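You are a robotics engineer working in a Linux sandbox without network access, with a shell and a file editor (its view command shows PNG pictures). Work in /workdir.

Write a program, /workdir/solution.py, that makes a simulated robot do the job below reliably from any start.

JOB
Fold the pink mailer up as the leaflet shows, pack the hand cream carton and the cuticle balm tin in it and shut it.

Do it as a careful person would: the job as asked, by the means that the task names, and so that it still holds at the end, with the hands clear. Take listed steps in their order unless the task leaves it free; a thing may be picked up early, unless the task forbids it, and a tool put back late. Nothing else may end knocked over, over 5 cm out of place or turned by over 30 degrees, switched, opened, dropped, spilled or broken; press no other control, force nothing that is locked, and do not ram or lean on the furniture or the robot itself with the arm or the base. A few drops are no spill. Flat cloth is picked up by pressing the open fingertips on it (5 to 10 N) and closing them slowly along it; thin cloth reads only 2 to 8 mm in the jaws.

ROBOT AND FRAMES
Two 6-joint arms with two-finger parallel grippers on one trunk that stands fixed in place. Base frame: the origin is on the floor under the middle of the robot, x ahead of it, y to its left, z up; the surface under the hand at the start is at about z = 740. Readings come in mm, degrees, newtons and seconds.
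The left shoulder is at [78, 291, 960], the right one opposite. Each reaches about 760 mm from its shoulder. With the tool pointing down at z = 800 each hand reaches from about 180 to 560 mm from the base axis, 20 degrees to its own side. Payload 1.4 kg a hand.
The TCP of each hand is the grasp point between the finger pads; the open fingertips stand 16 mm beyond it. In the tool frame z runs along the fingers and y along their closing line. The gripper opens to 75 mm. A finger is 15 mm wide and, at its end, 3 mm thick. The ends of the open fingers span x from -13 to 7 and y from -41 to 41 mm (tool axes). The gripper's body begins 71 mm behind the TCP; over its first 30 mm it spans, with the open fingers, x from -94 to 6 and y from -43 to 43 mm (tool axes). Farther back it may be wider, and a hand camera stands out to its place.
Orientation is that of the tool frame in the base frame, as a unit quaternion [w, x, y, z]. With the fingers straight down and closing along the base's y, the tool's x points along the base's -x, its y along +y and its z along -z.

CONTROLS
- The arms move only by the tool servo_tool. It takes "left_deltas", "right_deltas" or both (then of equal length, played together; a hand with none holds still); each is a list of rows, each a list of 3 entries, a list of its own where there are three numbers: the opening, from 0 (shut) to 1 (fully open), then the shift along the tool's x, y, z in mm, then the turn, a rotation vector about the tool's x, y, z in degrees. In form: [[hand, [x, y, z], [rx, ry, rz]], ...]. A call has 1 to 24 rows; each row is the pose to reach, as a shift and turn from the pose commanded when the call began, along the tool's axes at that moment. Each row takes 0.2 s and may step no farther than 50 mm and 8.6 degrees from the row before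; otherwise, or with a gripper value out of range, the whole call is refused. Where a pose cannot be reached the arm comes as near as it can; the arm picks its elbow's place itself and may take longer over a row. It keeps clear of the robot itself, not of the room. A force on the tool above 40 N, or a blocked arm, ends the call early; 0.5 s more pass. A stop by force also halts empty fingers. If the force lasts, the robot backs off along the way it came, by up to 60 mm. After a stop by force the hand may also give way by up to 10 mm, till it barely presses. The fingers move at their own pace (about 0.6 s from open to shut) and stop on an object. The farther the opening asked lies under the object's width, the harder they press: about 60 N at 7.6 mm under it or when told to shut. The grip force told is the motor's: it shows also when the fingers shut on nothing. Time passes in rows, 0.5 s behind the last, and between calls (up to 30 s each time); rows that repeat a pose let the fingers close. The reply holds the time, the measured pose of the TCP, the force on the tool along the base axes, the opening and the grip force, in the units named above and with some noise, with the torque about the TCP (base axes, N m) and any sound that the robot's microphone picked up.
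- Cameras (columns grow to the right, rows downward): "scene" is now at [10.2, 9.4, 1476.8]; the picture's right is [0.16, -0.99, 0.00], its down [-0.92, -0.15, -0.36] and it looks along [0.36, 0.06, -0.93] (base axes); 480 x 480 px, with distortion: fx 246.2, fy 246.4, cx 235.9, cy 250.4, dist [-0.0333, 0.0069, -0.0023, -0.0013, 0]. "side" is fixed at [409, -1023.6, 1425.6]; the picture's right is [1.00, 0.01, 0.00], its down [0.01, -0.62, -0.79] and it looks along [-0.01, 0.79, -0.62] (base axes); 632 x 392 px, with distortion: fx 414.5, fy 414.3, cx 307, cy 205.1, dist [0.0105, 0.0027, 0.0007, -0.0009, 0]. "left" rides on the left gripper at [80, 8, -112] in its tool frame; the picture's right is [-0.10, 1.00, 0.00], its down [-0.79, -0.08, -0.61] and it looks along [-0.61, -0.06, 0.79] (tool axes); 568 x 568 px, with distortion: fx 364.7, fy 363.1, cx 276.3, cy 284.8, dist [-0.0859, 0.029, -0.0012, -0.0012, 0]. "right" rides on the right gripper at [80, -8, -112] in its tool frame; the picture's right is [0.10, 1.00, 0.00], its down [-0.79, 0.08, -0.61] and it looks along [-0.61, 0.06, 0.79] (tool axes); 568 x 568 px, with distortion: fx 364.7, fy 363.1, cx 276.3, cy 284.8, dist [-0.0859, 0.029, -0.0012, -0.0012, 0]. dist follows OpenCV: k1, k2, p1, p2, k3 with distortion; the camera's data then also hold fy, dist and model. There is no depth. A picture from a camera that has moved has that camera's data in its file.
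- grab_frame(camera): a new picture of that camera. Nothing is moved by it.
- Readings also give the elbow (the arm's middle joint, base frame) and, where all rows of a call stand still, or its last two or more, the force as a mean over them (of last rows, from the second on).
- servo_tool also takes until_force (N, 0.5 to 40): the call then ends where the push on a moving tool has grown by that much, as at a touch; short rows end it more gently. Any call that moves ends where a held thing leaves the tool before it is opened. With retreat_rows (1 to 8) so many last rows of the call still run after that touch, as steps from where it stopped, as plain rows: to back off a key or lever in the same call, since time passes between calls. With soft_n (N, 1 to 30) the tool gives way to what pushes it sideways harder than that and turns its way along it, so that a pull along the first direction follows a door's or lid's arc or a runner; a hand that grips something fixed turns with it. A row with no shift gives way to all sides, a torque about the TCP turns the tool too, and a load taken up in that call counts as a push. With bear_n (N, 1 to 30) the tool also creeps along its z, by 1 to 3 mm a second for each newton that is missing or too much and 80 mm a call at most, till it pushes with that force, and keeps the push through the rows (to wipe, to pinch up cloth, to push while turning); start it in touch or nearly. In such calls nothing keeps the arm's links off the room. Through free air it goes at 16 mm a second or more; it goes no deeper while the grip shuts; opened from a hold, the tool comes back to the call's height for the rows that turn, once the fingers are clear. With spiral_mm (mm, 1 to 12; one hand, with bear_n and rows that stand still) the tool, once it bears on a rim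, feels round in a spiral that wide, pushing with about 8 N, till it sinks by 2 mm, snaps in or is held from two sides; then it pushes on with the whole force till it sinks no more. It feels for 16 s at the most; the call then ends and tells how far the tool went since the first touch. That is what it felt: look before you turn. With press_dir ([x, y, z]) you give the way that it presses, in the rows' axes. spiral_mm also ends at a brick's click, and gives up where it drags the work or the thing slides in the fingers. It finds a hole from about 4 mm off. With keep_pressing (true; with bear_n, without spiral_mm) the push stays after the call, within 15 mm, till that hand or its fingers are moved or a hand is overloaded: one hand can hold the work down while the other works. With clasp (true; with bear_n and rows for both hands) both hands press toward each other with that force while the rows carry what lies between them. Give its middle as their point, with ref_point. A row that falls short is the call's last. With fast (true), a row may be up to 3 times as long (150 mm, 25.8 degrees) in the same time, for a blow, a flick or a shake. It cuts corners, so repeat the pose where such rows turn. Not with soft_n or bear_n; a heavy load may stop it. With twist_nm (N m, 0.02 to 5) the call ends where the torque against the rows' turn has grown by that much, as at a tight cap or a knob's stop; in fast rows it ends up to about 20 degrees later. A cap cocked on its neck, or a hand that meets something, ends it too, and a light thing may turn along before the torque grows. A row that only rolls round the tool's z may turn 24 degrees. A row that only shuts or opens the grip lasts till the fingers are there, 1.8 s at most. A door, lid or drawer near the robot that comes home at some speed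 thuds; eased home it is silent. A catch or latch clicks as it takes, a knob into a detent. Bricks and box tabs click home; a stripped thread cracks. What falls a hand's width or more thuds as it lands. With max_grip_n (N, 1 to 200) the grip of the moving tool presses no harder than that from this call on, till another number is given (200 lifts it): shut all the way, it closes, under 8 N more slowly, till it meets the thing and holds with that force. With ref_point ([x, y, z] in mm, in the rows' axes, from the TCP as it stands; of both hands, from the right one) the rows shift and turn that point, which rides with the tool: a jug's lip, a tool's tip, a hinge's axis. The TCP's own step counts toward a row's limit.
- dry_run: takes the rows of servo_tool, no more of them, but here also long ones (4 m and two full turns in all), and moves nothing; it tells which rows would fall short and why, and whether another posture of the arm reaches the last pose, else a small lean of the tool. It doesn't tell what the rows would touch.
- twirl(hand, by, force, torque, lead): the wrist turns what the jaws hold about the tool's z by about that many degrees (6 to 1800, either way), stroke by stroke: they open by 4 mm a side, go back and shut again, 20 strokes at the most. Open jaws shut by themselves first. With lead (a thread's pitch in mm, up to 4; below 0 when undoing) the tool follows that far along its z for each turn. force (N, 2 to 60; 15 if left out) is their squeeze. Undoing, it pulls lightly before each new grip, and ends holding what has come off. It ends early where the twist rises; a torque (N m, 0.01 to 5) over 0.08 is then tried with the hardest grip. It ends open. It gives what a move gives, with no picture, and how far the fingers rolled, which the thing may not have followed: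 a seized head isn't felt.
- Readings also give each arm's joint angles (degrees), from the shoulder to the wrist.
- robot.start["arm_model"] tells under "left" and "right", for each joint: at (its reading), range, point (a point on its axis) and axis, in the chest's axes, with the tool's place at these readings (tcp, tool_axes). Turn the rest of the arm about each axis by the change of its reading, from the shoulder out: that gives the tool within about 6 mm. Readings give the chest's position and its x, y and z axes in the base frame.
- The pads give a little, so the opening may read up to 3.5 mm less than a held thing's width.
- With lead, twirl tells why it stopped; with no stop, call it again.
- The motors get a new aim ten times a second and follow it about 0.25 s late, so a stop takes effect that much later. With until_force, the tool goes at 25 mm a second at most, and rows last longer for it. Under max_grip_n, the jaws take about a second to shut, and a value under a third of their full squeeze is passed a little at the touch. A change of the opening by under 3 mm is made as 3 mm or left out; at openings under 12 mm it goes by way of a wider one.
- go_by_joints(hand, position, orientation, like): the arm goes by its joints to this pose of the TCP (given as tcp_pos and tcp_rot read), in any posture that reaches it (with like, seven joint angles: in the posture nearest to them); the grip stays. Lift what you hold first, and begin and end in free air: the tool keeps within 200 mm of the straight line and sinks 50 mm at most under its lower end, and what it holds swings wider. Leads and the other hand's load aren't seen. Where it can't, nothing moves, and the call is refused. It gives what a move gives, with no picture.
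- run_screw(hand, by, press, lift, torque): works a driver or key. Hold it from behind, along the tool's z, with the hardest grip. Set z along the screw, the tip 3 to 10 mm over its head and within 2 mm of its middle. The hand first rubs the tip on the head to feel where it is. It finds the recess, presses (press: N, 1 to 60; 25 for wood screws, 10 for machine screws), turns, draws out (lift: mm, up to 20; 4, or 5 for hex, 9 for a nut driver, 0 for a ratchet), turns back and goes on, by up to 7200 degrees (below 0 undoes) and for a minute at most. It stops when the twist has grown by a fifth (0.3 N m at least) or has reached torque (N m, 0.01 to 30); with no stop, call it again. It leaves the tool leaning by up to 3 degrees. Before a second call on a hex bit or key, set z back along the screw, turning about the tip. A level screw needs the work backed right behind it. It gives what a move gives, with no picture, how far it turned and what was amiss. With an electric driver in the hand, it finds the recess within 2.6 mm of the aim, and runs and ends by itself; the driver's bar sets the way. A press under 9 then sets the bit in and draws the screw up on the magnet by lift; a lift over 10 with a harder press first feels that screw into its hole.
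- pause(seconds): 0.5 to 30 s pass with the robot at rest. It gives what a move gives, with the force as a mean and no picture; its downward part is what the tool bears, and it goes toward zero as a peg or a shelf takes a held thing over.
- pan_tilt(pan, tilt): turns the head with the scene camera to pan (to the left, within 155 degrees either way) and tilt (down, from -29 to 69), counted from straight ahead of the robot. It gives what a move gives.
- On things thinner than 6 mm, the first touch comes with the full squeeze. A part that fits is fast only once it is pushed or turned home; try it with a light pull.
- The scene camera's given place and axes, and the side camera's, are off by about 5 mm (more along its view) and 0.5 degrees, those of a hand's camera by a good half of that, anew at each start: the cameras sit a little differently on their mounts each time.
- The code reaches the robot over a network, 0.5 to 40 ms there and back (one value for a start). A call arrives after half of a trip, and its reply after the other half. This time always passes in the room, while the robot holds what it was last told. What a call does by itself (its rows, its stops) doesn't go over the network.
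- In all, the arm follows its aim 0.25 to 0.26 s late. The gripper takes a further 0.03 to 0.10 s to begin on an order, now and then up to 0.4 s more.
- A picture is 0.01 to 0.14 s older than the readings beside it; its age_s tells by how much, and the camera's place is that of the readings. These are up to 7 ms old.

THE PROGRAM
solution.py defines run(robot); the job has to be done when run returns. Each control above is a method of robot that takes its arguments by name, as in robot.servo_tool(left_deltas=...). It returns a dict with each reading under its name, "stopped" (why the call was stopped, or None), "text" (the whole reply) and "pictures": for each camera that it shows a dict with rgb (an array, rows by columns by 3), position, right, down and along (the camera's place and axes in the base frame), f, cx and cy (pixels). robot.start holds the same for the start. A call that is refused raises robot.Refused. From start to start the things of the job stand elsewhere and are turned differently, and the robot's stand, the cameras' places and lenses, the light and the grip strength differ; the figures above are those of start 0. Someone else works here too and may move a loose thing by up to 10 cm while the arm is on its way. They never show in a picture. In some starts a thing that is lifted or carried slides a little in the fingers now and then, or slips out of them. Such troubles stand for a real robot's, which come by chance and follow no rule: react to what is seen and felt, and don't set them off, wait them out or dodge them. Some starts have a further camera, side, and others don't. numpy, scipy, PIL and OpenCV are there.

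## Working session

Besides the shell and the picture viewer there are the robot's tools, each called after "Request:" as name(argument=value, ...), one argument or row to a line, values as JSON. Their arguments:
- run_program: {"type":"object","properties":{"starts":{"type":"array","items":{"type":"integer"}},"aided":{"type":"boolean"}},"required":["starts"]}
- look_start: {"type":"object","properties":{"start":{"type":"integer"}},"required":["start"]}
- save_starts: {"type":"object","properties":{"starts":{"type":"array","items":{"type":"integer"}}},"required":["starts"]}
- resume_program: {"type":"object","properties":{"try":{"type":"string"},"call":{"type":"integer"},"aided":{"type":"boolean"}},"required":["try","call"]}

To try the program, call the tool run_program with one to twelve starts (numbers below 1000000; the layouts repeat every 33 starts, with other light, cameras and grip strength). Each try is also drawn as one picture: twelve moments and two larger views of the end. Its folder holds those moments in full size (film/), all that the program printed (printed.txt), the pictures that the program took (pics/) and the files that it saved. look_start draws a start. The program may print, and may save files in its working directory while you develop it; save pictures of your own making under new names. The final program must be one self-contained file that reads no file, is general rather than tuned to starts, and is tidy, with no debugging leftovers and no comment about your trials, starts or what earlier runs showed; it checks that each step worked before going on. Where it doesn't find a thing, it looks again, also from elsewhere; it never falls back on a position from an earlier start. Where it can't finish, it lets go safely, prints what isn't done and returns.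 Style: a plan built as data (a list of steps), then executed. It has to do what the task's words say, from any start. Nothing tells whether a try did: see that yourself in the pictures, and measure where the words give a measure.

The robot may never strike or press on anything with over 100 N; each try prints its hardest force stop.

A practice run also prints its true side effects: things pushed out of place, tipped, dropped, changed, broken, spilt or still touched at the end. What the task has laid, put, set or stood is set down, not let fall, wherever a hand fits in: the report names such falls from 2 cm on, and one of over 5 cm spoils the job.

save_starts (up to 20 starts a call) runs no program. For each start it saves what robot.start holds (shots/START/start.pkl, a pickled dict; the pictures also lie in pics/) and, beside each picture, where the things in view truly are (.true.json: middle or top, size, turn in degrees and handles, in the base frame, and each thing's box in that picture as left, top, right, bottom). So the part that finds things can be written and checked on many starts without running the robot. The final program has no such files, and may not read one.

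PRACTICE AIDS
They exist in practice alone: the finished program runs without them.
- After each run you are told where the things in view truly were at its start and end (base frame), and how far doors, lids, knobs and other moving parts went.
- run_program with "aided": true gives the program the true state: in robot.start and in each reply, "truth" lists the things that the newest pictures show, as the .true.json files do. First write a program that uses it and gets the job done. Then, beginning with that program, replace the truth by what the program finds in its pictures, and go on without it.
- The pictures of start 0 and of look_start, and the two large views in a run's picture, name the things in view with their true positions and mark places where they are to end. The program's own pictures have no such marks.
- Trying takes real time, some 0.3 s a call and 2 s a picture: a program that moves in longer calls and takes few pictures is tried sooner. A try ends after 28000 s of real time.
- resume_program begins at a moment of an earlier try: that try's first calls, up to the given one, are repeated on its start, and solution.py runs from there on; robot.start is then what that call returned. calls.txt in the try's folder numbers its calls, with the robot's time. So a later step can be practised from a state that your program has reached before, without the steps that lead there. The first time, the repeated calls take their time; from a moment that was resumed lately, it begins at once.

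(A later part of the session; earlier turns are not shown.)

```bash
cd /workdir && cat src/d_*.py src/g_*.py src/h_*.py
```

```text
# ========================================================================================================= mailer

CARD = 3.0
WALL, LID, SIDE_WALL, RIDGE, FRONT = 56.5, 109.5, 93.3, 163.1, -56.5
TUCK = 229.2

Panel = namedtuple('Panel', 'parent hinge outward outline')


def arc(u, v, radius, first, last):
    return [(u + radius * cos(a), v + radius * sin(a)) for a in np.linspace(first, last, 4)]


def mirrored(half):
    return half + [(-u, v) for u, v in half[::-1]]


def blank_panels():
    """The panels of the flat blank, each after the one that it hangs on."""
    panels = {
        'floor': Panel(None, None, None, mirrored([(SIDE_WALL, -WALL), (SIDE_WALL, WALL)])),
        'front': Panel('floor', (0, -WALL), (0, -1), mirrored(arc(0, -119, 10, 75, 0) + [(90, -119), (90, -WALL)])),
        'back': Panel('floor', (0, WALL), (0, 1), mirrored([(90, WALL), (90, TUCK - LID)])),
        'lid': Panel('back', (0, TUCK - LID), (0, 1), mirrored([(82, TUCK - LID), (82, TUCK)])),
        'tuck': Panel('lid', (0, TUCK), (0, 1), mirrored([(78, TUCK)] + arc(58, 265, 20, 0, 90)))}
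    ear = [(90, 117), (118, 115.3), (142, 101.7), (142, 63.5), (138.5, 60), (90, 60)]
    wing = [(82, 121.5), (90, 122.5), (100, 126.2), (114.2, 137), (125.7, 151.2), (136, 169.5), (136, 203), (82, 221)]
    for hand, k in SIDE.items():
        for name, parent, outline in (
                ('front ear', 'front', [(u, -v) for u, v in ear]), ('back ear', 'back', ear), ('wing', 'lid', wing),
                ('outer', 'floor', [(SIDE_WALL, -58), (156.3, -58), (156.3, 58), (SIDE_WALL, 58)]),
                ('top', f'{hand} outer', [(156.3, -54), (RIDGE, -54), (RIDGE, 54), (156.3, 54)]),
                ('inner', f'{hand} top', [(RIDGE, -54), (223, -51.5), (223, 51.5), (RIDGE, 54)])):
            panels[f'{hand} {name}'] = Panel(parent, (k * outline[0][0], 0), (k, 0), [(k * u, v) for u, v in outline])
    return {name: panel._replace(outline=np.array(panel.outline, float)) for name, panel in panels.items()}


PANELS = blank_panels()
CREASES = list(PANELS)[1:]
SLOT = {name: 3 + i for i, name in enumerate(CREASES)}      # a state is the floor's x, y and turn, then the creases


def changed(state, angles):
    state = state.copy()
    for name, angle in angles.items():
        state[SLOT[name]] = angle
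    return state


def panel_frames(state):
    """Where each panel is: a frame that takes its points from the flat blank into the room."""
    frames = {'floor': frame_at(state)}
    for name in CREASES:
        panel = PANELS[name]
        parent, hinge = frames[panel.parent], np.array([*panel.hinge, CARD / 2])
        fold = turn([panel.outward[1], -panel.outward[0], 0], state[SLOT[name]])
        frames[name] = Frame(parent.point(*(hinge - fold @ hinge)), parent.axes @ fold)
    return frames


def panel_corners(state, z=CARD / 2):
    return [frame.origin + np.c_[panel.outline, np.full(len(panel.outline), z)] @ frame.axes.T
            for panel, frame in zip(PANELS.values(), panel_frames(state).values())]


def rim_samples():
    """Points along the panels' edges: u, v, the outward normal, the panel, and whether the edge is a cut one."""
    samples = []
    for index, (name, panel) in enumerate(PANELS.items()):
        hinges = [p for p in PANELS.values() if p.parent and (p is panel or p.parent == name)]
        ring = panel.outline if cv2.contourArea(np.float32(panel.outline), True) > 0 else panel.outline[::-1]
        for a, b in zip(ring, np.roll(ring, -1, 0)):
            span, along = length(b - a) - 5, unit(b - a)
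            cut = all(abs(np.dot((a + b) / 2 - p.hinge, p.outward)) > .5 for p in hinges)
            for s in np.linspace(0, span, int(span / 5) + 1) if span >= 1 else []:
                u, v = a + along * (s + 2.5)
                if not (abs(u) > 222 and 14 < abs(v) < 44):     # the tabs
                    samples.append([u, v, along[1], -along[0], index, cut])
    return np.array(samples)


RIM = rim_samples()


def placed(frames, points, index):
    """Points of the flat blank, each on the panel of that index, in the room."""
    axes, origins = np.array([f.axes for f in frames.values()]), np.array([f.origin for f in frames.values()])
    return np.einsum('nij,nj->ni', axes[index], points) + origins[index]


def first_hit(frames, origin, rays, skip):
    """How far along each ray the first panel lies, leaving out the panel of index skip."""
    nearest = np.full(len(rays), np.inf)
    for index, (panel, frame) in enumerate(zip(PANELS.values(), frames.values())):
        start, along = frame.local(origin), rays @ frame.axes
        far = (np.array([[0], [CARD]]) - start[2]) / np.where(np.abs(along[:, 2]) < 1e-9, 1e-9, along[:, 2])
        u, v = ((start[i] + along[:, i] * far)[..., None] for i in (0, 1))
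        (u0, v0), (u1, v1) = panel.outline.T, np.roll(panel.outline, -1, 0).T
        crossings = ((v0 > v) != (v1 > v)) & (u < u0 + (v - v0) * (u1 - u0) / (v1 - v0 + 1e-9))
        hit = (crossings.sum(-1) % 2 == 1) & (far > 0) & (skip != index)
        nearest = np.minimum(nearest, np.where(hit, far, np.inf).min(0))
    return nearest


# ======================================================================================================== looking

PARKED = {hand: np.array([290, -SIDE[hand] * 520, 975.0]) for hand in HANDS}
MIDDLE = (0, 78, 0)                                 # of the flat blank


def calibration_poses(arm, blank, count):
    """Postures as unlike each other as can be, from which the hand's camera sees the flat blank well."""
    random, found = np.random.default_rng(0), []
    for roll, side, lean, far, *target in random.uniform([-105, -50, -15, 210, -70, 10], [105, 50, 45, 300, 70, 130],
                                                         (40 * count, 6)):
        target = blank.point(*target, 0)
        out = arm.outward(target)
        tool = turn(out, side) @ arm.radial(target, lean) @ turn(UP, roll)
        sight = tool @ [-.61, 0, .79]
        tip = target - far * sight - tool @ [80, 0, -128]
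        if sight[2] < -.55 and (tip + HAND_HULL @ tool.T)[:, 2].min() > TABLE + 70 and clear_of_plate(tip, tool, 25):
            q = arm.solve(tip, tool)
            if q is not None and q[2] > 45 and q[3] < 84 and abs(q[5]) < 112:
                found.append((q, tip, tool))
    joints, chosen = np.array([q for q, _, _ in found]) * [3, 2, 2, 1, 1, .5], [0]
    while len(chosen) < min(count, len(found)):
        chosen.append(int(np.linalg.norm(joints[:, None] - joints[chosen], axis=2).min(1).argmax()))
    return [found[k][1:] for k in sorted(chosen, key=lambda k: found[k][0][5])]


class Job:
    """Takes the pictures, and keeps what they have shown: the bench, the mailer's state and the things' poses."""

    def __init__(self, robot):
        self.bot, self.tries = Bot(robot), Counter()
        self.state = self.scene_place = self.bench = self.lead = self.depth = None
        self.things, self.moved = {}, set()

    @property
    def box(self):
        return frame_at(self.state)

    def angle(self, name):
        return self.state[SLOT[name]]

    def expect(self, angles):
        """Note where creases should come to rest; the next look seeks them over their whole range."""
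        self.state = changed(self.state, angles)
        self.moved |= set(angles)

    def picture(self, camera):
        return self.bot.call('grab_frame', camera=camera)['pictures'][camera]

    def mount(self, hand, picture):
        (tcp, tool), (at, look) = read_pose(self.bot.readings, hand), read_camera(picture)
        return (at - tcp) @ tool, tool.T @ look

    def view(self, camera):
        picture = self.picture(camera)
        if camera == 'scene':
            return View(picture, self.scene_place or read_camera(picture), SCENE_SLACK)
        place = self.bot.arm[camera].camera(*self.bot.posture(camera), self.mount(camera, picture))[0]
        return View(picture, place, HAND_SLACK)

    def park(self, hands=HANDS):
        """Take the hands out to the sides, where they hide nothing from the scene camera."""
        self.bot.move({hand: [self.bot.via(hand, PARKED[hand], self.bot.arm[hand].radial(PARKED[hand], 10), 75)]
                       for hand in hands}, step=45)

    def find_blank(self):
        view = self.view('scene')
        flat, _ = search_mailer(view, np.r_[420, 0, 0, np.zeros(len(CREASES))], range(0, 360, 6))
        fit = fit_mailer(flat, np.r_[10, 10, 4, np.zeros(len(CREASES))], [view])
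        if fit.share < .6:
            raise Trouble('the flat blank is not in sight')
        return fit.state, view

    def sight_blank(self, hand, state, reach):
        """Where the hand's camera is, as the flat blank tells it."""
        picture, blank = self.picture(hand), frame_at(state)
        posture, mount = self.bot.posture(hand), self.mount(hand, picture)
        view = View(picture, self.bot.arm[hand].camera(*posture, mount)[0], np.full(6, reach / 3))
        fit = fit_mailer(state, np.zeros(len(state)), [view], np.geomspace(reach, 3, 6))
        at, look = fit.places[0]
        if fit.share > .6 and fit.matched > 40:
            return Sighting(hand, posture, mount, (blank.local(at), blank.axes.T @ look), fit.information)

    def calibrate(self):
        """Learn where the hands and the cameras truly are, from many views of the flat blank."""
        self.scene_place = None
        self.bot.call('pan_tilt', pan=0, tilt=66)
        self.park()
        first, _ = self.find_blank()
        state, sightings = first.copy(), []
        for hand in HANDS:
            self.bot.arm[hand].cal = CAL_MEAN.copy()
            for k, (tip, tool) in enumerate(calibration_poses(self.bot.arm[hand], frame_at(first), 14)):
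                with suppress(Trouble):
                    self.bot.move({hand: [Way(tip, tool, free=True)]}, step=45)
                seen = self.sight_blank(hand, state, 40 if k < 4 else 20)
                if seen:
                    sightings.append(seen)
                    state[:3] = calibrate_arms(self.bot.arm, sightings, first[:3])
            self.park([hand])
        last, view = self.find_blank()
        if length(last[:2] - first[:2]) > 2.5 or abs(wrap(last[2] - first[2])) > 1:
            raise Trouble('the blank has been moved')
        if min(sum(seen.hand == hand for seen in sightings) for hand in HANDS) < 8:
            raise Trouble('too few views show the blank')
        view.slack = np.r_[6, 6, 8, 3, 3, 3]
        self.state, self.scene_place = state, fit_mailer(state, np.zeros(len(state)), [view]).places[0]
        view.place = self.scene_place
        self.bench = Bench(view, state)
        self.depth = max(390, self.bench.edge + 100)
        self.lead = 'left' if 80 < state[2] % 360 < 260 else 'right'
        self.park()
        self.find_things([view])

    def find_things(self, views):
        for thing in (CARTON, TIN):
            pose, score = max((search_thing(view, self.bench, thing, np.r_[450, 0, 0], 650) for view in views),
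                              key=lambda found: found[1])
            if score > .45:
                self.things[thing.name] = pose

    def lookout(self, hand):
        """Where a hand's camera sees the whole mailer, aslant from its own side."""
        corners = np.vstack(panel_corners(self.state))[:, :2]
        centre = np.r_[(corners.min(0) + corners.max(0)) / 2, TABLE]
        tip = np.array([np.clip(centre[0] - 75, 270, 420), centre[1] - SIDE[hand] * 225, TABLE + 200])
        out = unit((tip - centre) * [1, 1, 0])
        return self.bot.via(hand, tip, tool_axes(-out * sin(28) - UP * cos(28), out), 75)

    def fitted(self, state, views, shift=6):
        slack = np.r_[shift, shift, shift / 3, [10 if name in self.moved else 3 for name in CREASES]]
        fit = fit_mailer(state, slack, views)
        return fit._replace(state=np.r_[fit.state[:3], np.maximum(fit.state[3:], 0)])

    def look(self):
        """Bring the mailer's state up to date from both hands' cameras and the scene camera."""
        self.bot.move({hand: [self.lookout(hand)] for hand in HANDS}, step=40, grip=200)
        self.interpret([self.view(camera) for camera in (*HANDS, 'scene')])

    def interpret(self, views):
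        sought = search_mailer(views[-1], self.state, range(-30, 31, 6))[0]
        fit = max((self.fitted(state, views) for state in (self.state, sought)), key=lambda fit: fit.matched)
        state = fit.state
        for name in (name for name in CREASES if name in self.moved):
            state = changed(state, {name: search_crease(state, views, name, np.arange(0, 121, 5))})
        fit = max(fit, self.fitted(state, views), key=lambda fit: fit.matched)
        if fit.share < .45:
            raise Trouble('the mailer is not seen as expected')
        self.state, self.moved = fit.state, set()

    def refine(self, hand):
        """Check from close by that the mailer lies where it was seen, and take its pose from there."""
        view = self.view(hand)
        view.slack = 2.5 * HAND_SLACK
        fit = fit_mailer(self.state, np.r_[2.5, 2.5, .8, np.where(self.state[3:] > 5, 5, .5)], [view])
        if fit.share < .45:
            raise Trouble('the mailer is not where it was seen')
        self.state = np.r_[fit.state[:3], self.state[3:]]


# ================================================================================================== the flat blank

DRAG_SPOTS = mirrored([(116, -88), (116, 88), (125, 0), (190, 0), (106, 183)]) + [(0, 255)]


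def press(point, tool, force):
    """Waypoints that set the shut fingertips gently on a point and bear down on it."""
    return [Way(point + 27 * UP, tool, 0), Way(point + 6 * UP, rows=2), Way(point, rows=2), Way(push=-force * UP)]


def let_up(bot, hand, by):
    tip, tool = bot.aim[hand]
    return [Way(push=NO_PUSH), Way(tip - tool[:, 2] * by)]


def rise(bot, hand, by):
    """Waypoints that stop pushing where the fingertips have got to, and lift them."""
    tip = np.r_[bot.tip(hand)[0][:2], bot.aim[hand][0][2]]
    return [Way(tip, push=NO_PUSH), Way(tip + by * UP)]


def across(tool, towards):
    """The fingers' closing line, in the sense that points along `towards`."""
    return tool[:, 1] * np.sign(tool[:, 1] @ towards)


class Crease(Frame):
    """Axes under a crease: along it towards the robot, out into its flap, and up."""

    def __init__(self, box, at, out):
        out = box.vector(*out, 0)
        along = np.cross(out, UP)
        super().__init__(box.point(*at, 0), np.c_[-np.sign(along[0]) * along, out, UP])

    def leaning(self, lean, back):
        """The tool, leaning out over the flap and back towards the robot."""
        return tool_axes(-self.vector(sin(back), sin(lean) * cos(back), cos(lean) * cos(back)), self.axes[:, 0])

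    def ray(self, angle):
        return self.vector(0, cos(angle), sin(angle))

    def under(self, angle, radius, push=0, tool=None):
        """The fingertips against the flap's outer face when it stands at that angle."""
        inward = self.ray(angle + 90)
        return Way(self.point(0, 0, CARD / 2) + radius * self.ray(angle) - 4 * inward, tool, 0, push * inward)


def sideways_pose(job):
    """The blank before the robot with its front wall towards the lead hand, as the long walls are folded."""
    k = SIDE[job.lead]
    return np.array([job.depth, -k * 65, job.state[2] + wrap(90 - 90 * k - job.state[2])])


def off_pose(job, goal):
    error = goal - job.state[:3]
    return max(abs(error[0]) / 22, abs(error[1]) / 35, abs(error[2]) / 7)


def drag_path(now, goal, turning):
    """Frames of the blank as its middle goes straight to its goal, and a little beyond as the fingertips slip."""
    first, last = frame_at(now).point(*MIDDLE), frame_at(goal).point(*MIDDLE)
    turns = [turn(UP, now[2] + (goal[2] - now[2]) * t * turning) for t in np.linspace(0, 1.15, 21)]
    return [Frame(middle - axes @ MIDDLE, axes) for middle, axes in zip(np.linspace(first, first + 1.15 * (last - first), 21), turns)]


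def plan_drag(job, goal):
    """The spots for the two fingertips that take the blank farthest along its path, and that part of the path."""
    arms, outline = job.bot.arm, np.c_[RIM[::4, :2], np.zeros(len(RIM[::4]))]
    for turning in (1, .5, 0):
        path = drag_path(job.state[:3], goal, turning)
        gaps = [job.bench.gap(frame.origin + outline @ frame.axes.T).min() for frame in path]
        if min(gaps) >= min(gaps[0] - 3, 15) or length(path[0].point(*MIDDLE) - path[-1].point(*MIDDLE)) < 25:
            break
    tracks = {spot: np.array([frame.point(*spot, CARD) for frame in path]) for spot in DRAG_SPOTS}
    usable, wrists, plans = {}, {}, []
    for (spot, track), hand in product(tracks.items(), HANDS):
        tools = np.array([arms[hand].radial(p) for p in track])
        usable[spot, hand] = (job.bench.room(track) > 15) & [230 < arms[hand].reach(p) < 570 and p[0] > 235
                                                             and clear_of_plate(p, tool, 8) for p, tool in zip(track, tools)]
        wrists[spot, hand] = track + tools @ WRIST
    for left, right in product(DRAG_SPOTS, repeat=2):
        fine = (usable[left, 'left'] & usable[right, 'right'] & (tracks[left][:, 1] - tracks[right][:, 1] > 120)
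                & (np.linalg.norm(wrists[left, 'left'] - wrists[right, 'right'], axis=1) > 175))
        count = int(np.cumprod(fine).sum())
        if count > 2 and length(np.subtract(left, right)) > 200:
            strain = max(abs(arms[hand].reach(p) - 350) for hand, spot in zip(HANDS, (left, right))
                         for p in tracks[spot][:count])
            plans.append((count - strain / 150, left, right, count))
    if not plans:
        raise Trouble('the hands cannot take the blank along')
    _, left, right, count = max(plans)
    return {'left': tracks[left][:count], 'right': tracks[right][:count]}, path[count - 1]


def drag_blank(job, force=7):
    """Slide and turn the blank under two fingertips."""
    bot = job.bot
    tracks, end = plan_drag(job, sideways_pose(job))
    bot.move({hand: [bot.via(hand, track[0] + 70 * UP, bot.arm[hand].radial(track[0]))] for hand, track in tracks.items()})
    job.refine(min(HANDS, key=lambda hand: bot.arm[hand].reach(tracks[hand][0])))
    paths = {hand: press(track[0], bot.arm[hand].radial(track[0]), force) for hand, track in tracks.items()}
    for hand, track in tracks.items():
        track = track[np.linspace(0, len(track) - 1, 2 + len(track) // 3).round().astype(int)]
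        pushes = [force * (.6 * step / (length(step) + 2) - UP) for step in np.diff(track, axis=0)]
        paths[hand] += [Way(push=pushes[0])] + [Way(p, bot.arm[hand].radial(p), push=push)
                                                for p, push in zip(track[1:], pushes)]
    bot.move(paths, step=15)
    moved = np.r_[end.origin[:2] - job.state[:2], wrap(bearing(end.axes[:, 0]) - job.state[2])]
    job.state[:3] += moved / 1.15
    bot.move({hand: rise(bot, hand, 50) for hand in HANDS})


def lift_flap(job, hand, name, at, span, back=0, roll=41):
    """Raise a flat flap: one finger stands behind its crease, the other grips its edge, and the hand rolls."""
    bot, out = job.bot, PANELS[name].outward
    crease = Crease(job.box, at, out)
    tool = crease.leaning(2, back)
    bot.move({hand: [bot.via(hand, crease.point(0, 30, 120), tool, 75), Way(crease.point(0, 30, 50), tool)]})
    job.refine(hand)
    crease = Crease(job.box, at, out)

    def way(behind, z, angle, gap, width, push=None, rows=1):
        tool = crease.leaning(-angle, max(back, (angle - 8) * .3))
        return Way(crease.point(0, -behind, z) + across(tool, crease.ray(0)) * gap / 2, tool, width, push, rows)

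    def rolled(angle, width, push=None, rows=1):
        return way(7, 3, angle, span + 7 * cos(angle), width, push, rows)

    wide = min(75, span + 12.5)
    bot.move({hand: [way(9, 7, -2, wide, wide)]})
    bot.settle(hand)
    bot.move({hand: [way(9, 2, -2, wide, wide), Way(push=-14 * UP)]})
    first = job.angle(name)
    job.expect({name: first + 15})
    bot.move({hand: [way(8, 2, -2, span + 8, 0, rows=3), way(7, 2, -2, span + 7, 0, -20 * UP, 2)]
              + [rolled(angle, 0) for angle in (10, .6 * roll, roll)] + [Way(rows=8)] * int(first > 7)}, step=18, grip=18)
    bot.move({hand: [rolled(roll, 75, rows=3), Way(push=NO_PUSH), way(-3, 50, roll / 2, span + 7, 75),
                     Way(crease.point(0, 50, 120), crease.leaning(2, max(back, 8)))]})


def lift_front(job):
    lift_flap(job, job.lead, 'front', (-35 * SIDE[job.lead], -WALL), 62.5)


def lift_tuck(job):
    lift_flap(job, OTHER[job.lead], 'tuck', (-20 * SIDE[job.lead], TUCK), 56)


def raise_back(job, top=76):
    """Pinch the tuck flap and swing the lid up by it, pulling it straight so that only the back wall's crease gives."""
    bot, lead, hand = job.bot, job.lead, OTHER[job.lead]
    first, flap = job.angle('back'), job.angle('tuck')
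    back = Crease(job.box, (0, WALL), (0, 1))
    tool = back.leaning(-42, 8)

    def pinch(angle, tuck, width, force=0, out=0, rows=1):
        frame = panel_frames(changed(job.state, {'back': angle, 'lid': job.angle('lid') + 8 * force, 'tuck': tuck}))['tuck']
        tip = frame.point(-25 * SIDE[lead], TUCK + 36, CARD / 2 + max(0, width / 2 - 9)) + out * back.ray(angle)
        return Way(tip, back.leaning(90 - max(36, angle + tuck), 20), width,
                   force * (2 * back.ray(angle) + 1.5 * back.ray(angle + 90)), rows)

    start = pinch(first, flap, 38, out=50)
    bot.move({lead: [bot.via(lead, back.point(0, -75, 100), tool)], hand: [bot.via(hand, start.tip + 70 * UP, start.tool)]})
    job.refine(lead)
    back = Crease(job.box, (0, WALL), (0, 1))
    bot.move({lead: press(back.point(10, -35, CARD), tool, 14), hand: [pinch(first, flap, 38, out=45)]})
    bot.settle(hand)
    bot.move({hand: [pinch(first, flap, 38, rows=4), pinch(first, max(flap, 34), 0, rows=5)]}, grip=25)
    job.expect({'back': 42})
    bot.move({hand: [pinch(angle, 30 - angle / 5, 0, 1) for angle in np.linspace(first + 6, top, 8)]}, step=25)
    bot.wait(7)
    bot.move({hand: [pinch(angle, 30 - angle / 5, 0, .3) for angle in np.linspace(top, 48, 3)]
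              + [pinch(44, 25, 36, rows=3), pinch(44, 25, 36, out=45)]}, step=25)
    bot.move({lead: let_up(bot, lead, 70)})


def fold_walls(job, over=144):
    """Fold the front and the back wall well past upright and hold them there, as the card springs back."""
    bot, lead, other = job.bot, job.lead, OTHER[job.lead]
    front = Crease(job.box, (0, -WALL), (0, -1))
    tool, high = front.leaning(-10, 10), np.vstack(panel_corners(job.state))[:, 2].max() - TABLE + 40
    bot.move({lead: [bot.via(lead, front.point(0, 150, 120), front.leaning(35, 5))],
              other: [bot.via(other, front.point(25, -270, high), tool), bot.via(other, front.point(0, -85, high), tool)]})
    job.refine(lead)
    front, back = Crease(job.box, (0, -WALL), (0, -1)), Crease(job.box, (0, WALL), (0, 1))
    first = job.angle('front') - 10
    start = front.under(first, 48, tool=front.leaning(52, 5))
    bot.move({lead: [start._replace(tip=start.tip + 45 * front.ray(0))], other: press(front.point(-5, -80, CARD), tool, 12)})
    bot.settle(lead)
    job.expect({'front': 83})
    bot.move({lead: [start] + [front.under(a, 48 - max(0, a - 90) / 9, 3 + a / 60, front.leaning(50 + a / 8, 5))
                               for a in np.linspace(first + 15, over, 7)] + [Way(push=-10 * UP)]}, step=20)
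    first = job.angle('back') - 12
    start = back.under(first, 46, tool=back.leaning(58, 3))
    bot.move({other: let_up(bot, other, 40) + [bot.via(other, front.point(0, -85, high), tool),
                                               bot.via(other, back.point(0, 190, high), back.leaning(30, 3)),
                                               Way(back.point(0, 190, 60), start.tool), Way(back.point(0, 110, 30))]})
    job.expect({'back': 80})
    bot.move({other: [start] + [back.under(a, 46, 2 + a / 30, back.leaning(58 - max(0, a - 60) / 6, 5))
                                for a in np.linspace(first + 15, over, 6)] + [back.under(over, 46, 10)]}, step=20)
    bot.wait(9)
    bot.move({hand: [crease.under(a, 46) for a in np.linspace(130, 62, 4)] + [Way(crease.point(0, 110, 70))]
              for hand, crease in ((lead, front), (other, back))}, step=20)
```

```bash
cd /workdir && cat src/i_*.py src/y_*.py src/z_dev.py
```

```text
# ======================================================================================================== the tray

# How the tool leans out to the side, and swings towards the front, as an ear or a wing goes round: angle, lean, swing.
EAR_LEAN = {'front': [(0, 40, 55), (50, 45, 40), (100, 55, 20), (160, 55, 15)],
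            'back': [(0, 58, 0), (50, 55, 10), (100, 45, 35), (160, 35, 60)]}
WING_LEAN = [(0, 50, 14), (50, 50, 18), (100, 48, 32), (160, 46, 48)]


def facing_pose(job):
    """The box before the robot with its front wall towards it."""
    return np.array([job.depth + 30, 0, job.state[2] + wrap(270 - job.state[2])])


def plan_carry(job, goal):
    """The hand, and its poses on the front wall, that take the box farthest towards the goal."""
    now, wall, plans = job.state[:3], job.angle('front'), []
    for hand, k, u in product(HANDS, (1, -1), (-45, 45)):
        arm, q, ways = job.bot.arm[hand], None, []
        for t in np.linspace(0, 1, 13):
            box = frame_at(now + (goal - now) * t)
            tip, tool = box.point(u, -WALL - 44 * cos(wall), 2 + 44 * sin(wall)), box.tool([0, cos(wall), -sin(wall)], [k, 0, 0])
            q = arm.solve(tip, tool, q)
            if q is None or abs(q[5]) > 110 or q[3] > 84 or arm.outward(tip) @ box.vector(0, 1, 0) < -.2:
                break
            ways.append(Way(tip, tool))
        plans.append((len(ways) - (abs(q[5]) / 200 if len(ways) == 13 else 0), hand, ways))
    _, hand, ways = max(plans, key=lambda plan: plan[0])
    if len(ways) < 2:
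        raise Trouble('no hand can take the front wall along')
    return hand, ways


def carry_box(job):
    """Slide and turn the box by its front wall."""
    bot, goal = job.bot, facing_pose(job)
    hand, ways = plan_carry(job, goal)
    job.park([OTHER[hand]])
    tip, tool = ways[0][:2]
    bot.move({hand: [bot.via(hand, tip - 100 * tool[:, 2] - job.box.vector(0, 40, 0), tool, 45),
                     bot.via(hand, tip - 60 * tool[:, 2], tool), Way(tip - 30 * tool[:, 2], tool), ways[0],
                     Way(width=0, rows=4)]}, grip=25)
    job.state[:3] += (goal - job.state[:3]) * (len(ways) - 1) / 12
    bot.move({hand: ways[1:]}, step=15)
    tip, tool = ways[-1][:2]
    bot.move({hand: [Way(width=45, rows=2), Way(tip - 45 * tool[:, 2]),
                     bot.via(hand, tip - 100 * tool[:, 2] - job.box.vector(0, 40, 0), tool)]})


def lift_side(job, hand):
    lift_flap(job, hand, f'{hand} inner', (SIDE[hand] * RIDGE, -5), 60, back=24)


def slanting(box, k, lean, swing):
    """The tool leaning out to side k, swung towards the front."""
    return box.tool([-k * sin(lean) * cos(swing), sin(lean) * sin(swing), -cos(lean)], [-k * sin(swing), -cos(swing), 0])


def hold_floor(job, hand):
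    """Pin the box down by its floor, leaning away from the other hand and from the lid."""
    bot, k, tool = job.bot, SIDE[hand], job.box.tool([-.58 * SIDE[hand], .6, -1], [0, -1, 0])
    bot.move({hand: [bot.via(hand, job.box.point(k * 35, -45, 110), tool)]})
    job.refine(hand)
    bot.move({hand: [Way(job.box.point(k * 12, -25, 80), tool, 0, rows=3), Way(job.box.point(-k * 6, -4, 50)),
                     Way(job.box.point(-k * 9, 0, 28), rows=2)]})
    bot.settle(hand)
    bot.move({hand: press(job.box.point(-k * 9, 0, CARD + 2), tool, 12)[1:]})


def let_go(job, hand):
    box, k = job.box, SIDE[hand]
    job.bot.move({hand: rise(job.bot, hand, 35) + [Way(box.point(k * 12, -25, 80)), Way(box.point(k * 60, -70, 130))]})


class Swing:
    """An ear or a wing as it turns about a point of its crease."""

    def __init__(self, job, hand, name, at, leans):
        panel = panel_frames(job.state)[PANELS[name].parent]
        self.arm, self.box, self.k, self.leans = job.bot.arm[hand], job.box, SIDE[hand], np.transpose(leans)
        self.hinge, self.out, self.inside = panel.point(*at, CARD / 2), panel.vector(self.k, 0, 0), panel.vector(0, 0, 1)

    def ray(self, angle):
        return self.out * cos(angle) + self.inside * sin(angle)

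    def behind(self, angle, radius, push=0, up=0):
        """The shut fingertips behind the flap when it stands at that angle."""
        tip = self.hinge + radius * self.ray(angle) - 5 * self.ray(angle + 90) + up * UP
        tip[2] = max(tip[2], TABLE + 14.5)
        lean, swing = (np.interp(angle, self.leans[0], column) for column in self.leans[1:])
        return Way(tip, self.arm.eased(tip, slanting(self.box, self.k, lean, swing)), 0, push * self.ray(angle + 90))

    def round(self, radius, over):
        return [self.behind(angle, radius, 1.25 + angle / 85) for angle in np.linspace(25, over, 7)]

    def back(self, radius, over):
        return [self.behind(angle, radius) for angle in np.linspace(over - 25, 80, 3)] + [self.behind(55, radius + 12)]


def fold_ears(job, hand):
    """Fold one side's ears in, well past square, and hold them there."""
    bot, k = job.bot, SIDE[hand]
    hold_floor(job, OTHER[hand])
    for wall, v, over in (('front', -WALL - 17, 133), ('back', WALL + 17, 138)):
        name = f'{hand} {wall} ear'
        if job.angle(name) < EAR_IN:
            ear = Swing(job, hand, name, (k * 90, v), EAR_LEAN[wall])
            bot.move({hand: [ear.behind(-10, 90, up=90)._replace(free=True), ear.behind(-15, 80), ear.behind(-15, 42)]})
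            job.expect({name: 88, wall: 68})
            bot.move({hand: [ear.behind(0, 38, 1)] + ear.round(38, over)}, step=20)
            bot.wait(8)
            bot.move({hand: ear.back(38, over) + [ear.behind(35, 70, up=60)]}, step=20)
    bot.move({hand: [job.lookout(hand)]})
    let_go(job, OTHER[hand])


def nudge_walls(job, hand):
    """Push the front and the back wall upright again, as folding the ears has leaned them out."""
    bot, k = job.bot, SIDE[hand]
    hold_floor(job, OTHER[hand])
    box = job.box
    job.expect({'front': 84, 'back': 82})
    bot.move({hand: [bot.via(hand, box.point(k * 150, -110, 110), box.tool([-k * .55, .36, -1], [0, -1, 0]), 0),
                     Way(box.point(k * 65, -115, 60)), Way(box.point(k * 65, -100, 48)),
                     Way(box.point(k * 65, -72, 50), push=box.vector(0, 2, 0), rows=4), Way(rows=2),
                     Way(box.point(k * 65, -95, 50), push=NO_PUSH), Way(box.point(k * 170, -100, 110)),
                     Way(box.point(k * 190, 30, 70), slanting(box, k, 66, 6)),
                     Way(box.point(k * 170, 105, 50)), Way(box.point(k * 75, 105, 38)),
                     Way(box.point(k * 75, 64, 38), push=box.vector(0, -2, 0), rows=5), Way(rows=2),
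                     Way(box.point(k * 75, 85, 38), push=NO_PUSH), Way(box.point(k * 170, 85, 50)),
                     Way(box.point(k * 220, 0, 90)), job.lookout(hand)]}, step=25)
    let_go(job, OTHER[hand])


def inner_bend(job, hand):
    """The angle between a side's outer and inner wall, which two creases share."""
    return job.angle(f'{hand} top') + job.angle(f'{hand} inner')


def raise_side(job, hand, top=91):
    """Pinch the inner wall and swing the outer wall up by it, against the ears."""
    bot, k, outer, inner = job.bot, SIDE[hand], f'{hand} outer', f'{hand} inner'
    hold_floor(job, OTHER[hand])
    side, first, bend = Crease(job.box, (k * SIDE_WALL, 0), (k, 0)), job.angle(outer), inner_bend(job, hand)

    def pinch(angle, bend, width, force=0, out=0, rows=1):
        slope = angle + bend
        tip = (side.point(18, 0, CARD / 2) + 70 * side.ray(angle) + (38 + out) * side.ray(slope)
               + max(0, width / 2 - 9) * (slope < 50) * side.ray(slope + 90))
        return Way(tip, side.leaning(90 - max(36, slope), 28), width,
                   force * (1.5 * side.ray(angle) + 2 * side.ray(angle + 90)), rows)

    start = pinch(first, bend, 38, out=50)
    bot.move({hand: [bot.via(hand, start.tip + 60 * UP, start.tool, 38), start]})
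    bot.settle(hand)
    bot.move({hand: [pinch(first, bend, 38, rows=4), pinch(first, max(bend, 34 - first), 0, rows=5)]}, grip=25)
    job.expect({outer: 55, inner: 25})
    bot.move({hand: [pinch(first + (top - first) * t, bend + (5 - bend) * t ** .7, 0, 1) for t in np.linspace(0, 1, 9)[1:]]},
             step=25)
    bot.wait(7)
    bot.move({hand: [pinch(angle, 15, 0, .3) for angle in (80, 65)] + [pinch(57, 22, 36, rows=3), pinch(57, 22, 36, out=45),
                                                                       job.lookout(hand)]}, step=25)
    let_go(job, OTHER[hand])


def roll_side(job, hand):
    """Roll an inner wall over the ears and down, till the fingers straddle the double wall."""
    bot, k = job.bot, SIDE[hand]
    hold_floor(job, OTHER[hand])
    side, first = Crease(job.box, (k * SIDE_WALL, 36), (k, 0)), job.angle(f'{hand} outer')
    slope, upright = first + inner_bend(job, hand), 92 + max(inner_bend(job, hand) + 5, 48)

    def way(outer, inner, push, off=4):
        """The inner fingertip on the inner wall, with the two walls at these angles to the table."""
        tool, inward = side.leaning(np.interp(inner, [90, 135, 172, 250], [30, 20, 8, 1]), 51), side.ray(inner + 90)
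        tip = side.point(0, 0, CARD / 2) + 66 * side.ray(outer) + 46 * side.ray(inner) - off * inward
        width = 62 if inner < 180 else 7 - 50 * cos(inner)
        return Way(tip + across(tool, side.ray(0)) * width / 2, tool, width, push * inward)

    start = way(first, slope, 0, 55)
    bot.move({hand: [bot.via(hand, start.tip + 40 * UP, start.tool, 62), start, way(first, slope, 0, 25)._replace(rows=2)]})
    bot.settle(hand)
    job.expect({f'{hand} outer': 90, f'{hand} top': 84, f'{hand} inner': 96})
    bot.move({hand: [way(first + (92 - first) * t, slope + (upright - slope) * t, 1 + 2 * t) for t in (0, .3, .6, 1)]
              + [way(92, inner, 3) for inner in (155, 172, 190, 208) if inner > upright + 5]}, step=15)
    bot.move({hand: [way(92, inner, 2)._replace(rows=2) for inner in (225, 240)]
              + [Way(side.point(0, -7, 25), width=18, push=NO_PUSH, rows=4)]}, grip=20)
    let_go(job, OTHER[hand])
    seat_tabs(bot, hand, side)
    bot.move({hand: [Way(push=NO_PUSH), Way(width=45, rows=3), Way(side.point(40, 0, 100)), job.lookout(hand)]})


def seat_tabs(bot, hand, side):
    """Bear on the double wall's ridge with the palm, and squeeze it by turns till the tabs click home."""
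    tool, clicks = side.leaning(0, 52), bot.clicks
    palm = np.r_[-25 * UP, np.cross(tool @ [.006, 0, -.087], -25 * UP)]
    bot.move({hand: [Way(side.point(0, -6, 21), tool, rows=3)]})
    for width in [18] + 7 * [0, 13]:
        with suppress(Trouble):
            bot.move({hand: [Way(side.point(0, -5, 18), tool, width, palm), Way(rows=6)]}, grip=25)
        if bot.clicks > clicks:
            break


# ============================================================================================================ plan

# A step is tried till it is done, at most `tries` times; before each try, the steps that it needs are seen to.
Step = namedtuple('Step', 'name action argument done tries needs', defaults=((),))
LIFTED, EAR_IN, PACK_TILT = 23, 70, 35


def at_least(least):
    return lambda job: all(job.angle(name) >= angle for name, angle in least.items())


def side_locked(job, hand):
    return job.angle(f'{hand} outer') > 80 and inner_bend(job, hand) > 160


def build_plan():
    aside = tuple(f'put the {thing.name} aside' for thing in (CARTON, TIN))
    sideways, facing = (*aside, 'lay the blank sideways'), (*aside, 'turn the box to face the robot')
    plan = [Step('find the blank and calibrate', Job.calibrate, (), lambda job: job.bench is not None, 3)]
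    plan += [Step(name, put_aside, (thing,), partial(ready, thing=thing), 12) for name, thing in zip(aside, (CARTON, TIN))]
    plan += [
        Step(sideways[-1], drag_blank, (), lambda job: off_pose(job, sideways_pose(job)) < 1, 10, aside),
        Step('lift the front wall', lift_front, (), at_least({'front': LIFTED}), 6, sideways),
        Step('lift the tuck flap', lift_tuck, (), at_least({'tuck': LIFTED}), 6, aside),
        Step('raise the back wall', raise_back, (), at_least({'back': 33}), 4, aside),
        Step('fold the front and the back wall up', fold_walls, (), at_least({'front': 72, 'back': 72}), 4, aside),
        Step(facing[-1], carry_box, (), lambda job: off_pose(job, facing_pose(job)) < 1 + (job.angle('left inner') > 8), 10, aside)]
    plan += [Step(f'lift the {hand} side', lift_side, (hand,), at_least({f'{hand} inner': LIFTED}), 6, facing) for hand in HANDS]
    plan += [Step(f'fold the {hand} ears in', fold_ears, (hand,),
                  at_least({f'{hand} front ear': EAR_IN, f'{hand} back ear': EAR_IN}), 4, facing) for hand in HANDS]
    plan += [Step('set the walls upright', nudge_walls, ('left',),
                  lambda job: min(job.angle('front'), job.angle('back')) > 84 - 8 * job.tries['set the walls upright'], 3, facing)]
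    plan += [Step(f'raise the {hand} side', raise_side, (hand,), at_least({f'{hand} outer': 35}), 4, facing) for hand in HANDS]
    plan += [Step(f'roll the {hand} side in', roll_side, (hand,), partial(side_locked, hand=hand), 4,
                  (*facing, f'fold the {hand} ears in', f'raise the {hand} side')) for hand in HANDS]
    plan += [Step(f'pack the {thing.name}', pack, (thing,), partial(packed, thing=thing), 6, facing) for thing in (CARTON, TIN)]
    plan += [Step(f'fold the {hand} wing', fold_wing, (hand,), at_least({f'{hand} wing': 86}), 4, facing) for hand in HANDS]
    plan += [Step('fold the tuck flap', fold_tuck, ('left',), at_least({'tuck': 56}), 4, facing),
             Step('shut the lid', shut_lid, ('left',), at_least({'lid': 84}), 4)]
    return plan


PLAN = build_plan()


def back_off(job):
    """Let go and draw the hands back out of the work."""
    bot = job.bot
    bot.carrying = False
    for hand in sorted(HANDS, key=lambda hand: -bot.tip(hand)[0][2]):
        tip, tool = bot.tip(hand)
        width = min(75, bot.opening(hand) + 20) if bot.opening(hand) > 1.5 or tip[2] > TABLE + 90 else 0
        ways = [Way(tip, tool, width, NO_PUSH, 3), Way(tip - 50 * tool[:, 2]),
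                bot.via(hand, tip - 50 * tool[:, 2] + 80 * UP, tool)]
        for way in ways if tip[2] < TABLE + 185 or bot.opening(hand) < 70 else []:
            with suppress(Trouble):
                bot.move({hand: [way]}, step=20)


def attempt(job, step):
    job.tries[step.name] += 1
    try:
        step.action(job, *step.argument)
    except Trouble as trouble:
        print(f'{step.name}: {trouble}')
        back_off(job)
    if job.bench is not None:
        job.look()


def achieve(job, step):
    while not step.done(job):
        if job.tries[step.name] >= step.tries:
            raise Trouble(f'could not {step.name}')
        for need in (other for other in PLAN if other.name in step.needs):
            achieve(job, need)
        attempt(job, step)


def run(robot):
    job, undone = Job(robot), list(PLAN)
    try:
        while undone:
            achieve(job, undone[0])
            undone.pop(0)
    except Trouble as trouble:
        print(f'Stopped: {trouble}. Not done: {"; ".join(step.name for step in undone)}.')
        back_off(job)
    with suppress(Trouble):
        job.park()
# ---- dev hooks
import pickle,os,time,traceback,sys,glob,gzip
np.set_printoptions(precision=1,suppress=True,linewidth=200)
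class D: calls=0; T={}; fresh={}; off=None; out=None; top=None; depth=0; subst=True; stop=None; skip=None
def log(*a):
    D.out=D.out or open('log.txt','w'); print(D.calls,*a,file=D.out,flush=True)
_call=Bot.call
def call(self,control,**kw):
    r=_call(self,control,**kw); D.calls+=1
    for t in r.get('truth',[]) if control=='grab_frame' else []: D.T[t['name']]=t; D.fresh[t['name']]=D.calls
    odd=[l for l in r['text'].split('\n') if l and not l.startswith(('t:','left_','right_','chest','head','left joints','right joints','stops so','picture','left camera','right camera'))]
    if control!='grab_frame' and (odd or r['stopped']): log('  !!',[o[:170] for o in odd])
    return r
Bot.call=call
def zipped(p):
    p=dict(p); p['rgb']=cv2.imencode('.png',p['rgb'])[1]; return p
_vinit=View.__init__
def vinit(self,picture,place,slack): _vinit(self,picture,place,slack); self.picture=picture
View.__init__=vinit
def keep(tag,views,**extra):
    pickle.dump(dict(views=[(zipped(v.picture),v.place,v.slack) for v in views],T=dict(D.T),fresh=dict(D.fresh),calls=D.calls,off=D.off,**extra),open(f'k{D.calls:04d}_{tag}.pkl','wb'))
def true_name(n):
    w=n.split(); return 'pink mailer '+({'front':'front wall','back':'back wall','lid':'lid','tuck':'tuck flap'}.get(n) or w[0]+' '+{'outer':'outer wall','top':'wall top','inner':'inner wall','wing':'lid wing'}.get(w[1],' '.join(w[1:])))
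def to_cal(t):
    p=np.array([*t['centre'][:2],t['yaw']],float)
    if D.off is None: return p
    a,b=D.off; return np.r_[b[:2]+turn(UP,b[2]-a[2])[:2,:2]@(p[:2]-a[:2]),p[2]+b[2]-a[2]]
def true_state(like,age=4):
    if 'pink mailer' not in D.T: return None
    x=np.r_[to_cal(D.T['pink mailer']),[D.T[true_name(n)]['now'] if D.fresh.get(true_name(n),-99)>=D.calls-age else np.nan for n in CREASES]]
    x[2]=like[2]+wrap(x[2]-like[2]); return x
SHORT=[''.join(w[0] for w in n.split()).upper() if ' ' in n else n for n in CREASES]
def show(x,t=None):
    if t is None: return f'{x[:3]} '+' '.join(f'{n}={a:.0f}' for n,a in zip(SHORT,x[3:]) if a>2.5)
    return f'{t[:3]} err{x[:3]-t[:3]} '+' '.join(f'{n}={b:.0f}'+(f'({a-b:+.0f})' if abs(a-b)>2.5 else '') if b==b else f'{n}~{a:.0f}' for n,a,b in zip(SHORT,x[3:],t[3:]) if a>2.5 or b>2.5)
_calibrate=Job.calibrate
def calibrate(self):
    _calibrate(self)
    if 'pink mailer' in D.T: D.off=(to_cal(D.T['pink mailer']),self.state[:3].copy()); D.off[0][2]=D.off[1][2]+wrap(D.off[0][2]-D.off[1][2]); log('offset',D.off[1]-D.off[0])
    log('blank',self.state[:3],'edge',self.bench.edge,'lead',self.lead,things(self))
def things(job): return ' '.join(f"{t.name[-6:]} {job.things.get(t.name)}"+(f" true {to_cal(D.T[t.name])}" if t.name in D.T else '') for t in (CARTON,TIN))
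PLAN[0]=PLAN[0]._replace(action=calibrate)
_interpret=Job.interpret
def interpret(self,views,*a):
    prior,moved,c=self.state.copy(),set(self.moved),time.process_time(); t=true_state(prior); keep('look',views,prior=prior,moved=moved,true=t,things=dict(self.things))
    try: _interpret(self,views,*a); bad=None
    except Trouble as e: bad=e
    log(f'  look {time.process_time()-c:.1f}s',bad or '',show(self.state,t))
    if t is not None and D.subst:
        e=np.nan_to_num(np.abs(self.state-t)); wrong=e>np.r_[9,9,3,np.full(len(CREASES),12)]
        if bad or wrong.any(): log('  SUBST',[n for n,w in zip(['x','y','yaw']+SHORT,wrong) if w]); self.state=np.where(np.isnan(t),self.state,t); self.moved=set()
    elif bad: raise bad
Job.interpret=interpret
_refine=Job.refine
def refine(self,hand,*a):
    prior=self.state.copy(); got=[]; view=self.view; self.view=lambda c:got.append(view(c)) or got[-1]
    try: _refine(self,hand,*a)
    finally: del self.view; t=true_state(prior,1); keep('refine',got,prior=prior,true=t); log('  refine',hand,self.state[:3]-prior[:3],'' if t is None else f'err {self.state[:3]-t[:3]}')
Job.refine=refine
_search=search_thing
def search_thing(view,bench,thing,pose,*a):
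    p,s=_search(view,bench,thing,pose,*a); log('  thing',thing.name[-6:],p,f'{s:.2f}','err %s'%(p-to_cal(D.T[thing.name])) if thing.name in D.T else '')
    if view.focal[0]>300: keep('thing',[view],name=thing.name,pose=pose,args=a)
    return p,s
def dump(job):
    b=job.bot; return dict(job={k:v for k,v in vars(job).items() if k not in('bot','bench')},bench=job.bench and vars(job.bench),bot={k:v for k,v in vars(b).items() if k not in('robot','arm','readings')},
        readings={k:v for k,v in b.readings.items() if k not in('pictures','truth')},arm={h:vars(a) for h,a in b.arm.items()},D={k:getattr(D,k) for k in('calls','T','fresh','off','top')})
def undump(job,s,robot):
    vars(job).update(s['job']); job.bench=Bench.__new__(Bench); vars(job.bench).update(s['bench']); job.bot=b=Bot.__new__(Bot); vars(b).update(s['bot']); b.robot=robot; b.readings=s['readings']; b.arm={}
    for h in HANDS: b.arm[h]=Arm.__new__(Arm); vars(b.arm[h]).update(s['arm'][h])
    for k,v in s['D'].items(): setattr(D,k,v)
def tag(r): return f"{r['t']:.1f}_{r['left_tcp_pos'][0]:.1f}_{r['right_tcp_pos'][1]:.1f}"
_init=Job.__init__
def init(self,robot):
    if robot.start['t']==0: return _init(self,robot)
    me=np.float64(tag(robot.start).split('_')); f=min(sorted(glob.glob('/workdir/runs/*/s0*.gz'))[::-1],key=lambda f:length(np.float64(os.path.basename(f)[:-3].split('_')[1:])-me)); log(me); undump(self,pickle.load(gzip.open(f)),robot); D.skip=D.top; log('resumed',f); self.bot.readings.update(robot.start); resumed(self)
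def resumed(job): pass
Job.__init__=init
class Halt(BaseException): pass
_achieve=achieve
def achieve(job,step):
    if D.skip and D.skip!=step.name: return
    D.skip=None
    if not D.depth:
        D.top=step.name
        if D.stop and step.name.startswith(D.stop): save(job); raise Halt
    D.depth+=1
    try: _achieve(job,step)
    finally: D.depth-=1
def save(job):
    if job.bench: pickle.dump(dump(job),gzip.open(f's{D.calls:04d}_{tag(job.bot.readings)}.gz','wb',1))
_attempt=attempt
def attempt(job,step):
    save(job); log('STEP',step.name,f"t={job.bot.readings['t']:.0f}"); _attempt(job,step)
_print=print
def print(*a,**k):
    if 'file' not in k: log('PRINT',*a)
    _print(*a,**k)
_run=run
def run(robot):
    try: _run(robot); log('END')
    except Halt: log('HALT')
    except Exception: log(traceback.format_exc()); raise
D.trace=0; D.job=None; D.cams=()
def loc(p): return frame_at(D.tx).local(p)
def trace(bot,r,hands,note=''):
    for c in D.cams: r=bot.call('grab_frame',camera=c)
    for t in r.get('truth',[]): D.T[t['name']]=t; D.fresh[t['name']]=D.calls
    x=true_state(D.job.state,len(D.cams)); D.tx=x
    log('   >',note,x[:3],' '.join(f'{n}={a:.0f}' for n,a in zip(SHORT,x[3:]) if abs(a)>2.5),'|',*[f"{h[0]}{loc(bot.tip(h)[0]).round()} d{(bot.tip(h)[0]-bot.arm[h].pose(bot.sent_q[h])[0]-bot.arm[h].pose(bot.sent_q[h])[1]@TIP-(bot.tip(h)[0]-read_pose(bot.readings,h)[0]-read_pose(bot.readings,h)[1]@TIP))@D.job.box.axes} w{bot.opening(h):.0f}".replace('. ',' ').replace('.]',']') for h in hands])
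_send=Bot.send
def send(self,rows,**o):
    if not D.trace or not rows: return _send(self,rows,**o)
    for k in range(0,max(map(len,rows.values())),D.trace):
        try: _send(self,{h:r[k:k+D.trace] for h,r in rows.items()},**o)
        finally: trace(self,self.readings,[h for h in HANDS if self.tip(h)[0][2]<TABLE+190])
Bot.send=send
D.traced={}
_attempt2=attempt
def attempt(job,step):
    D.job=job; D.trace=next((v for k,v in D.traced.items() if step.name.startswith(k)),0); _attempt2(job,step)
```

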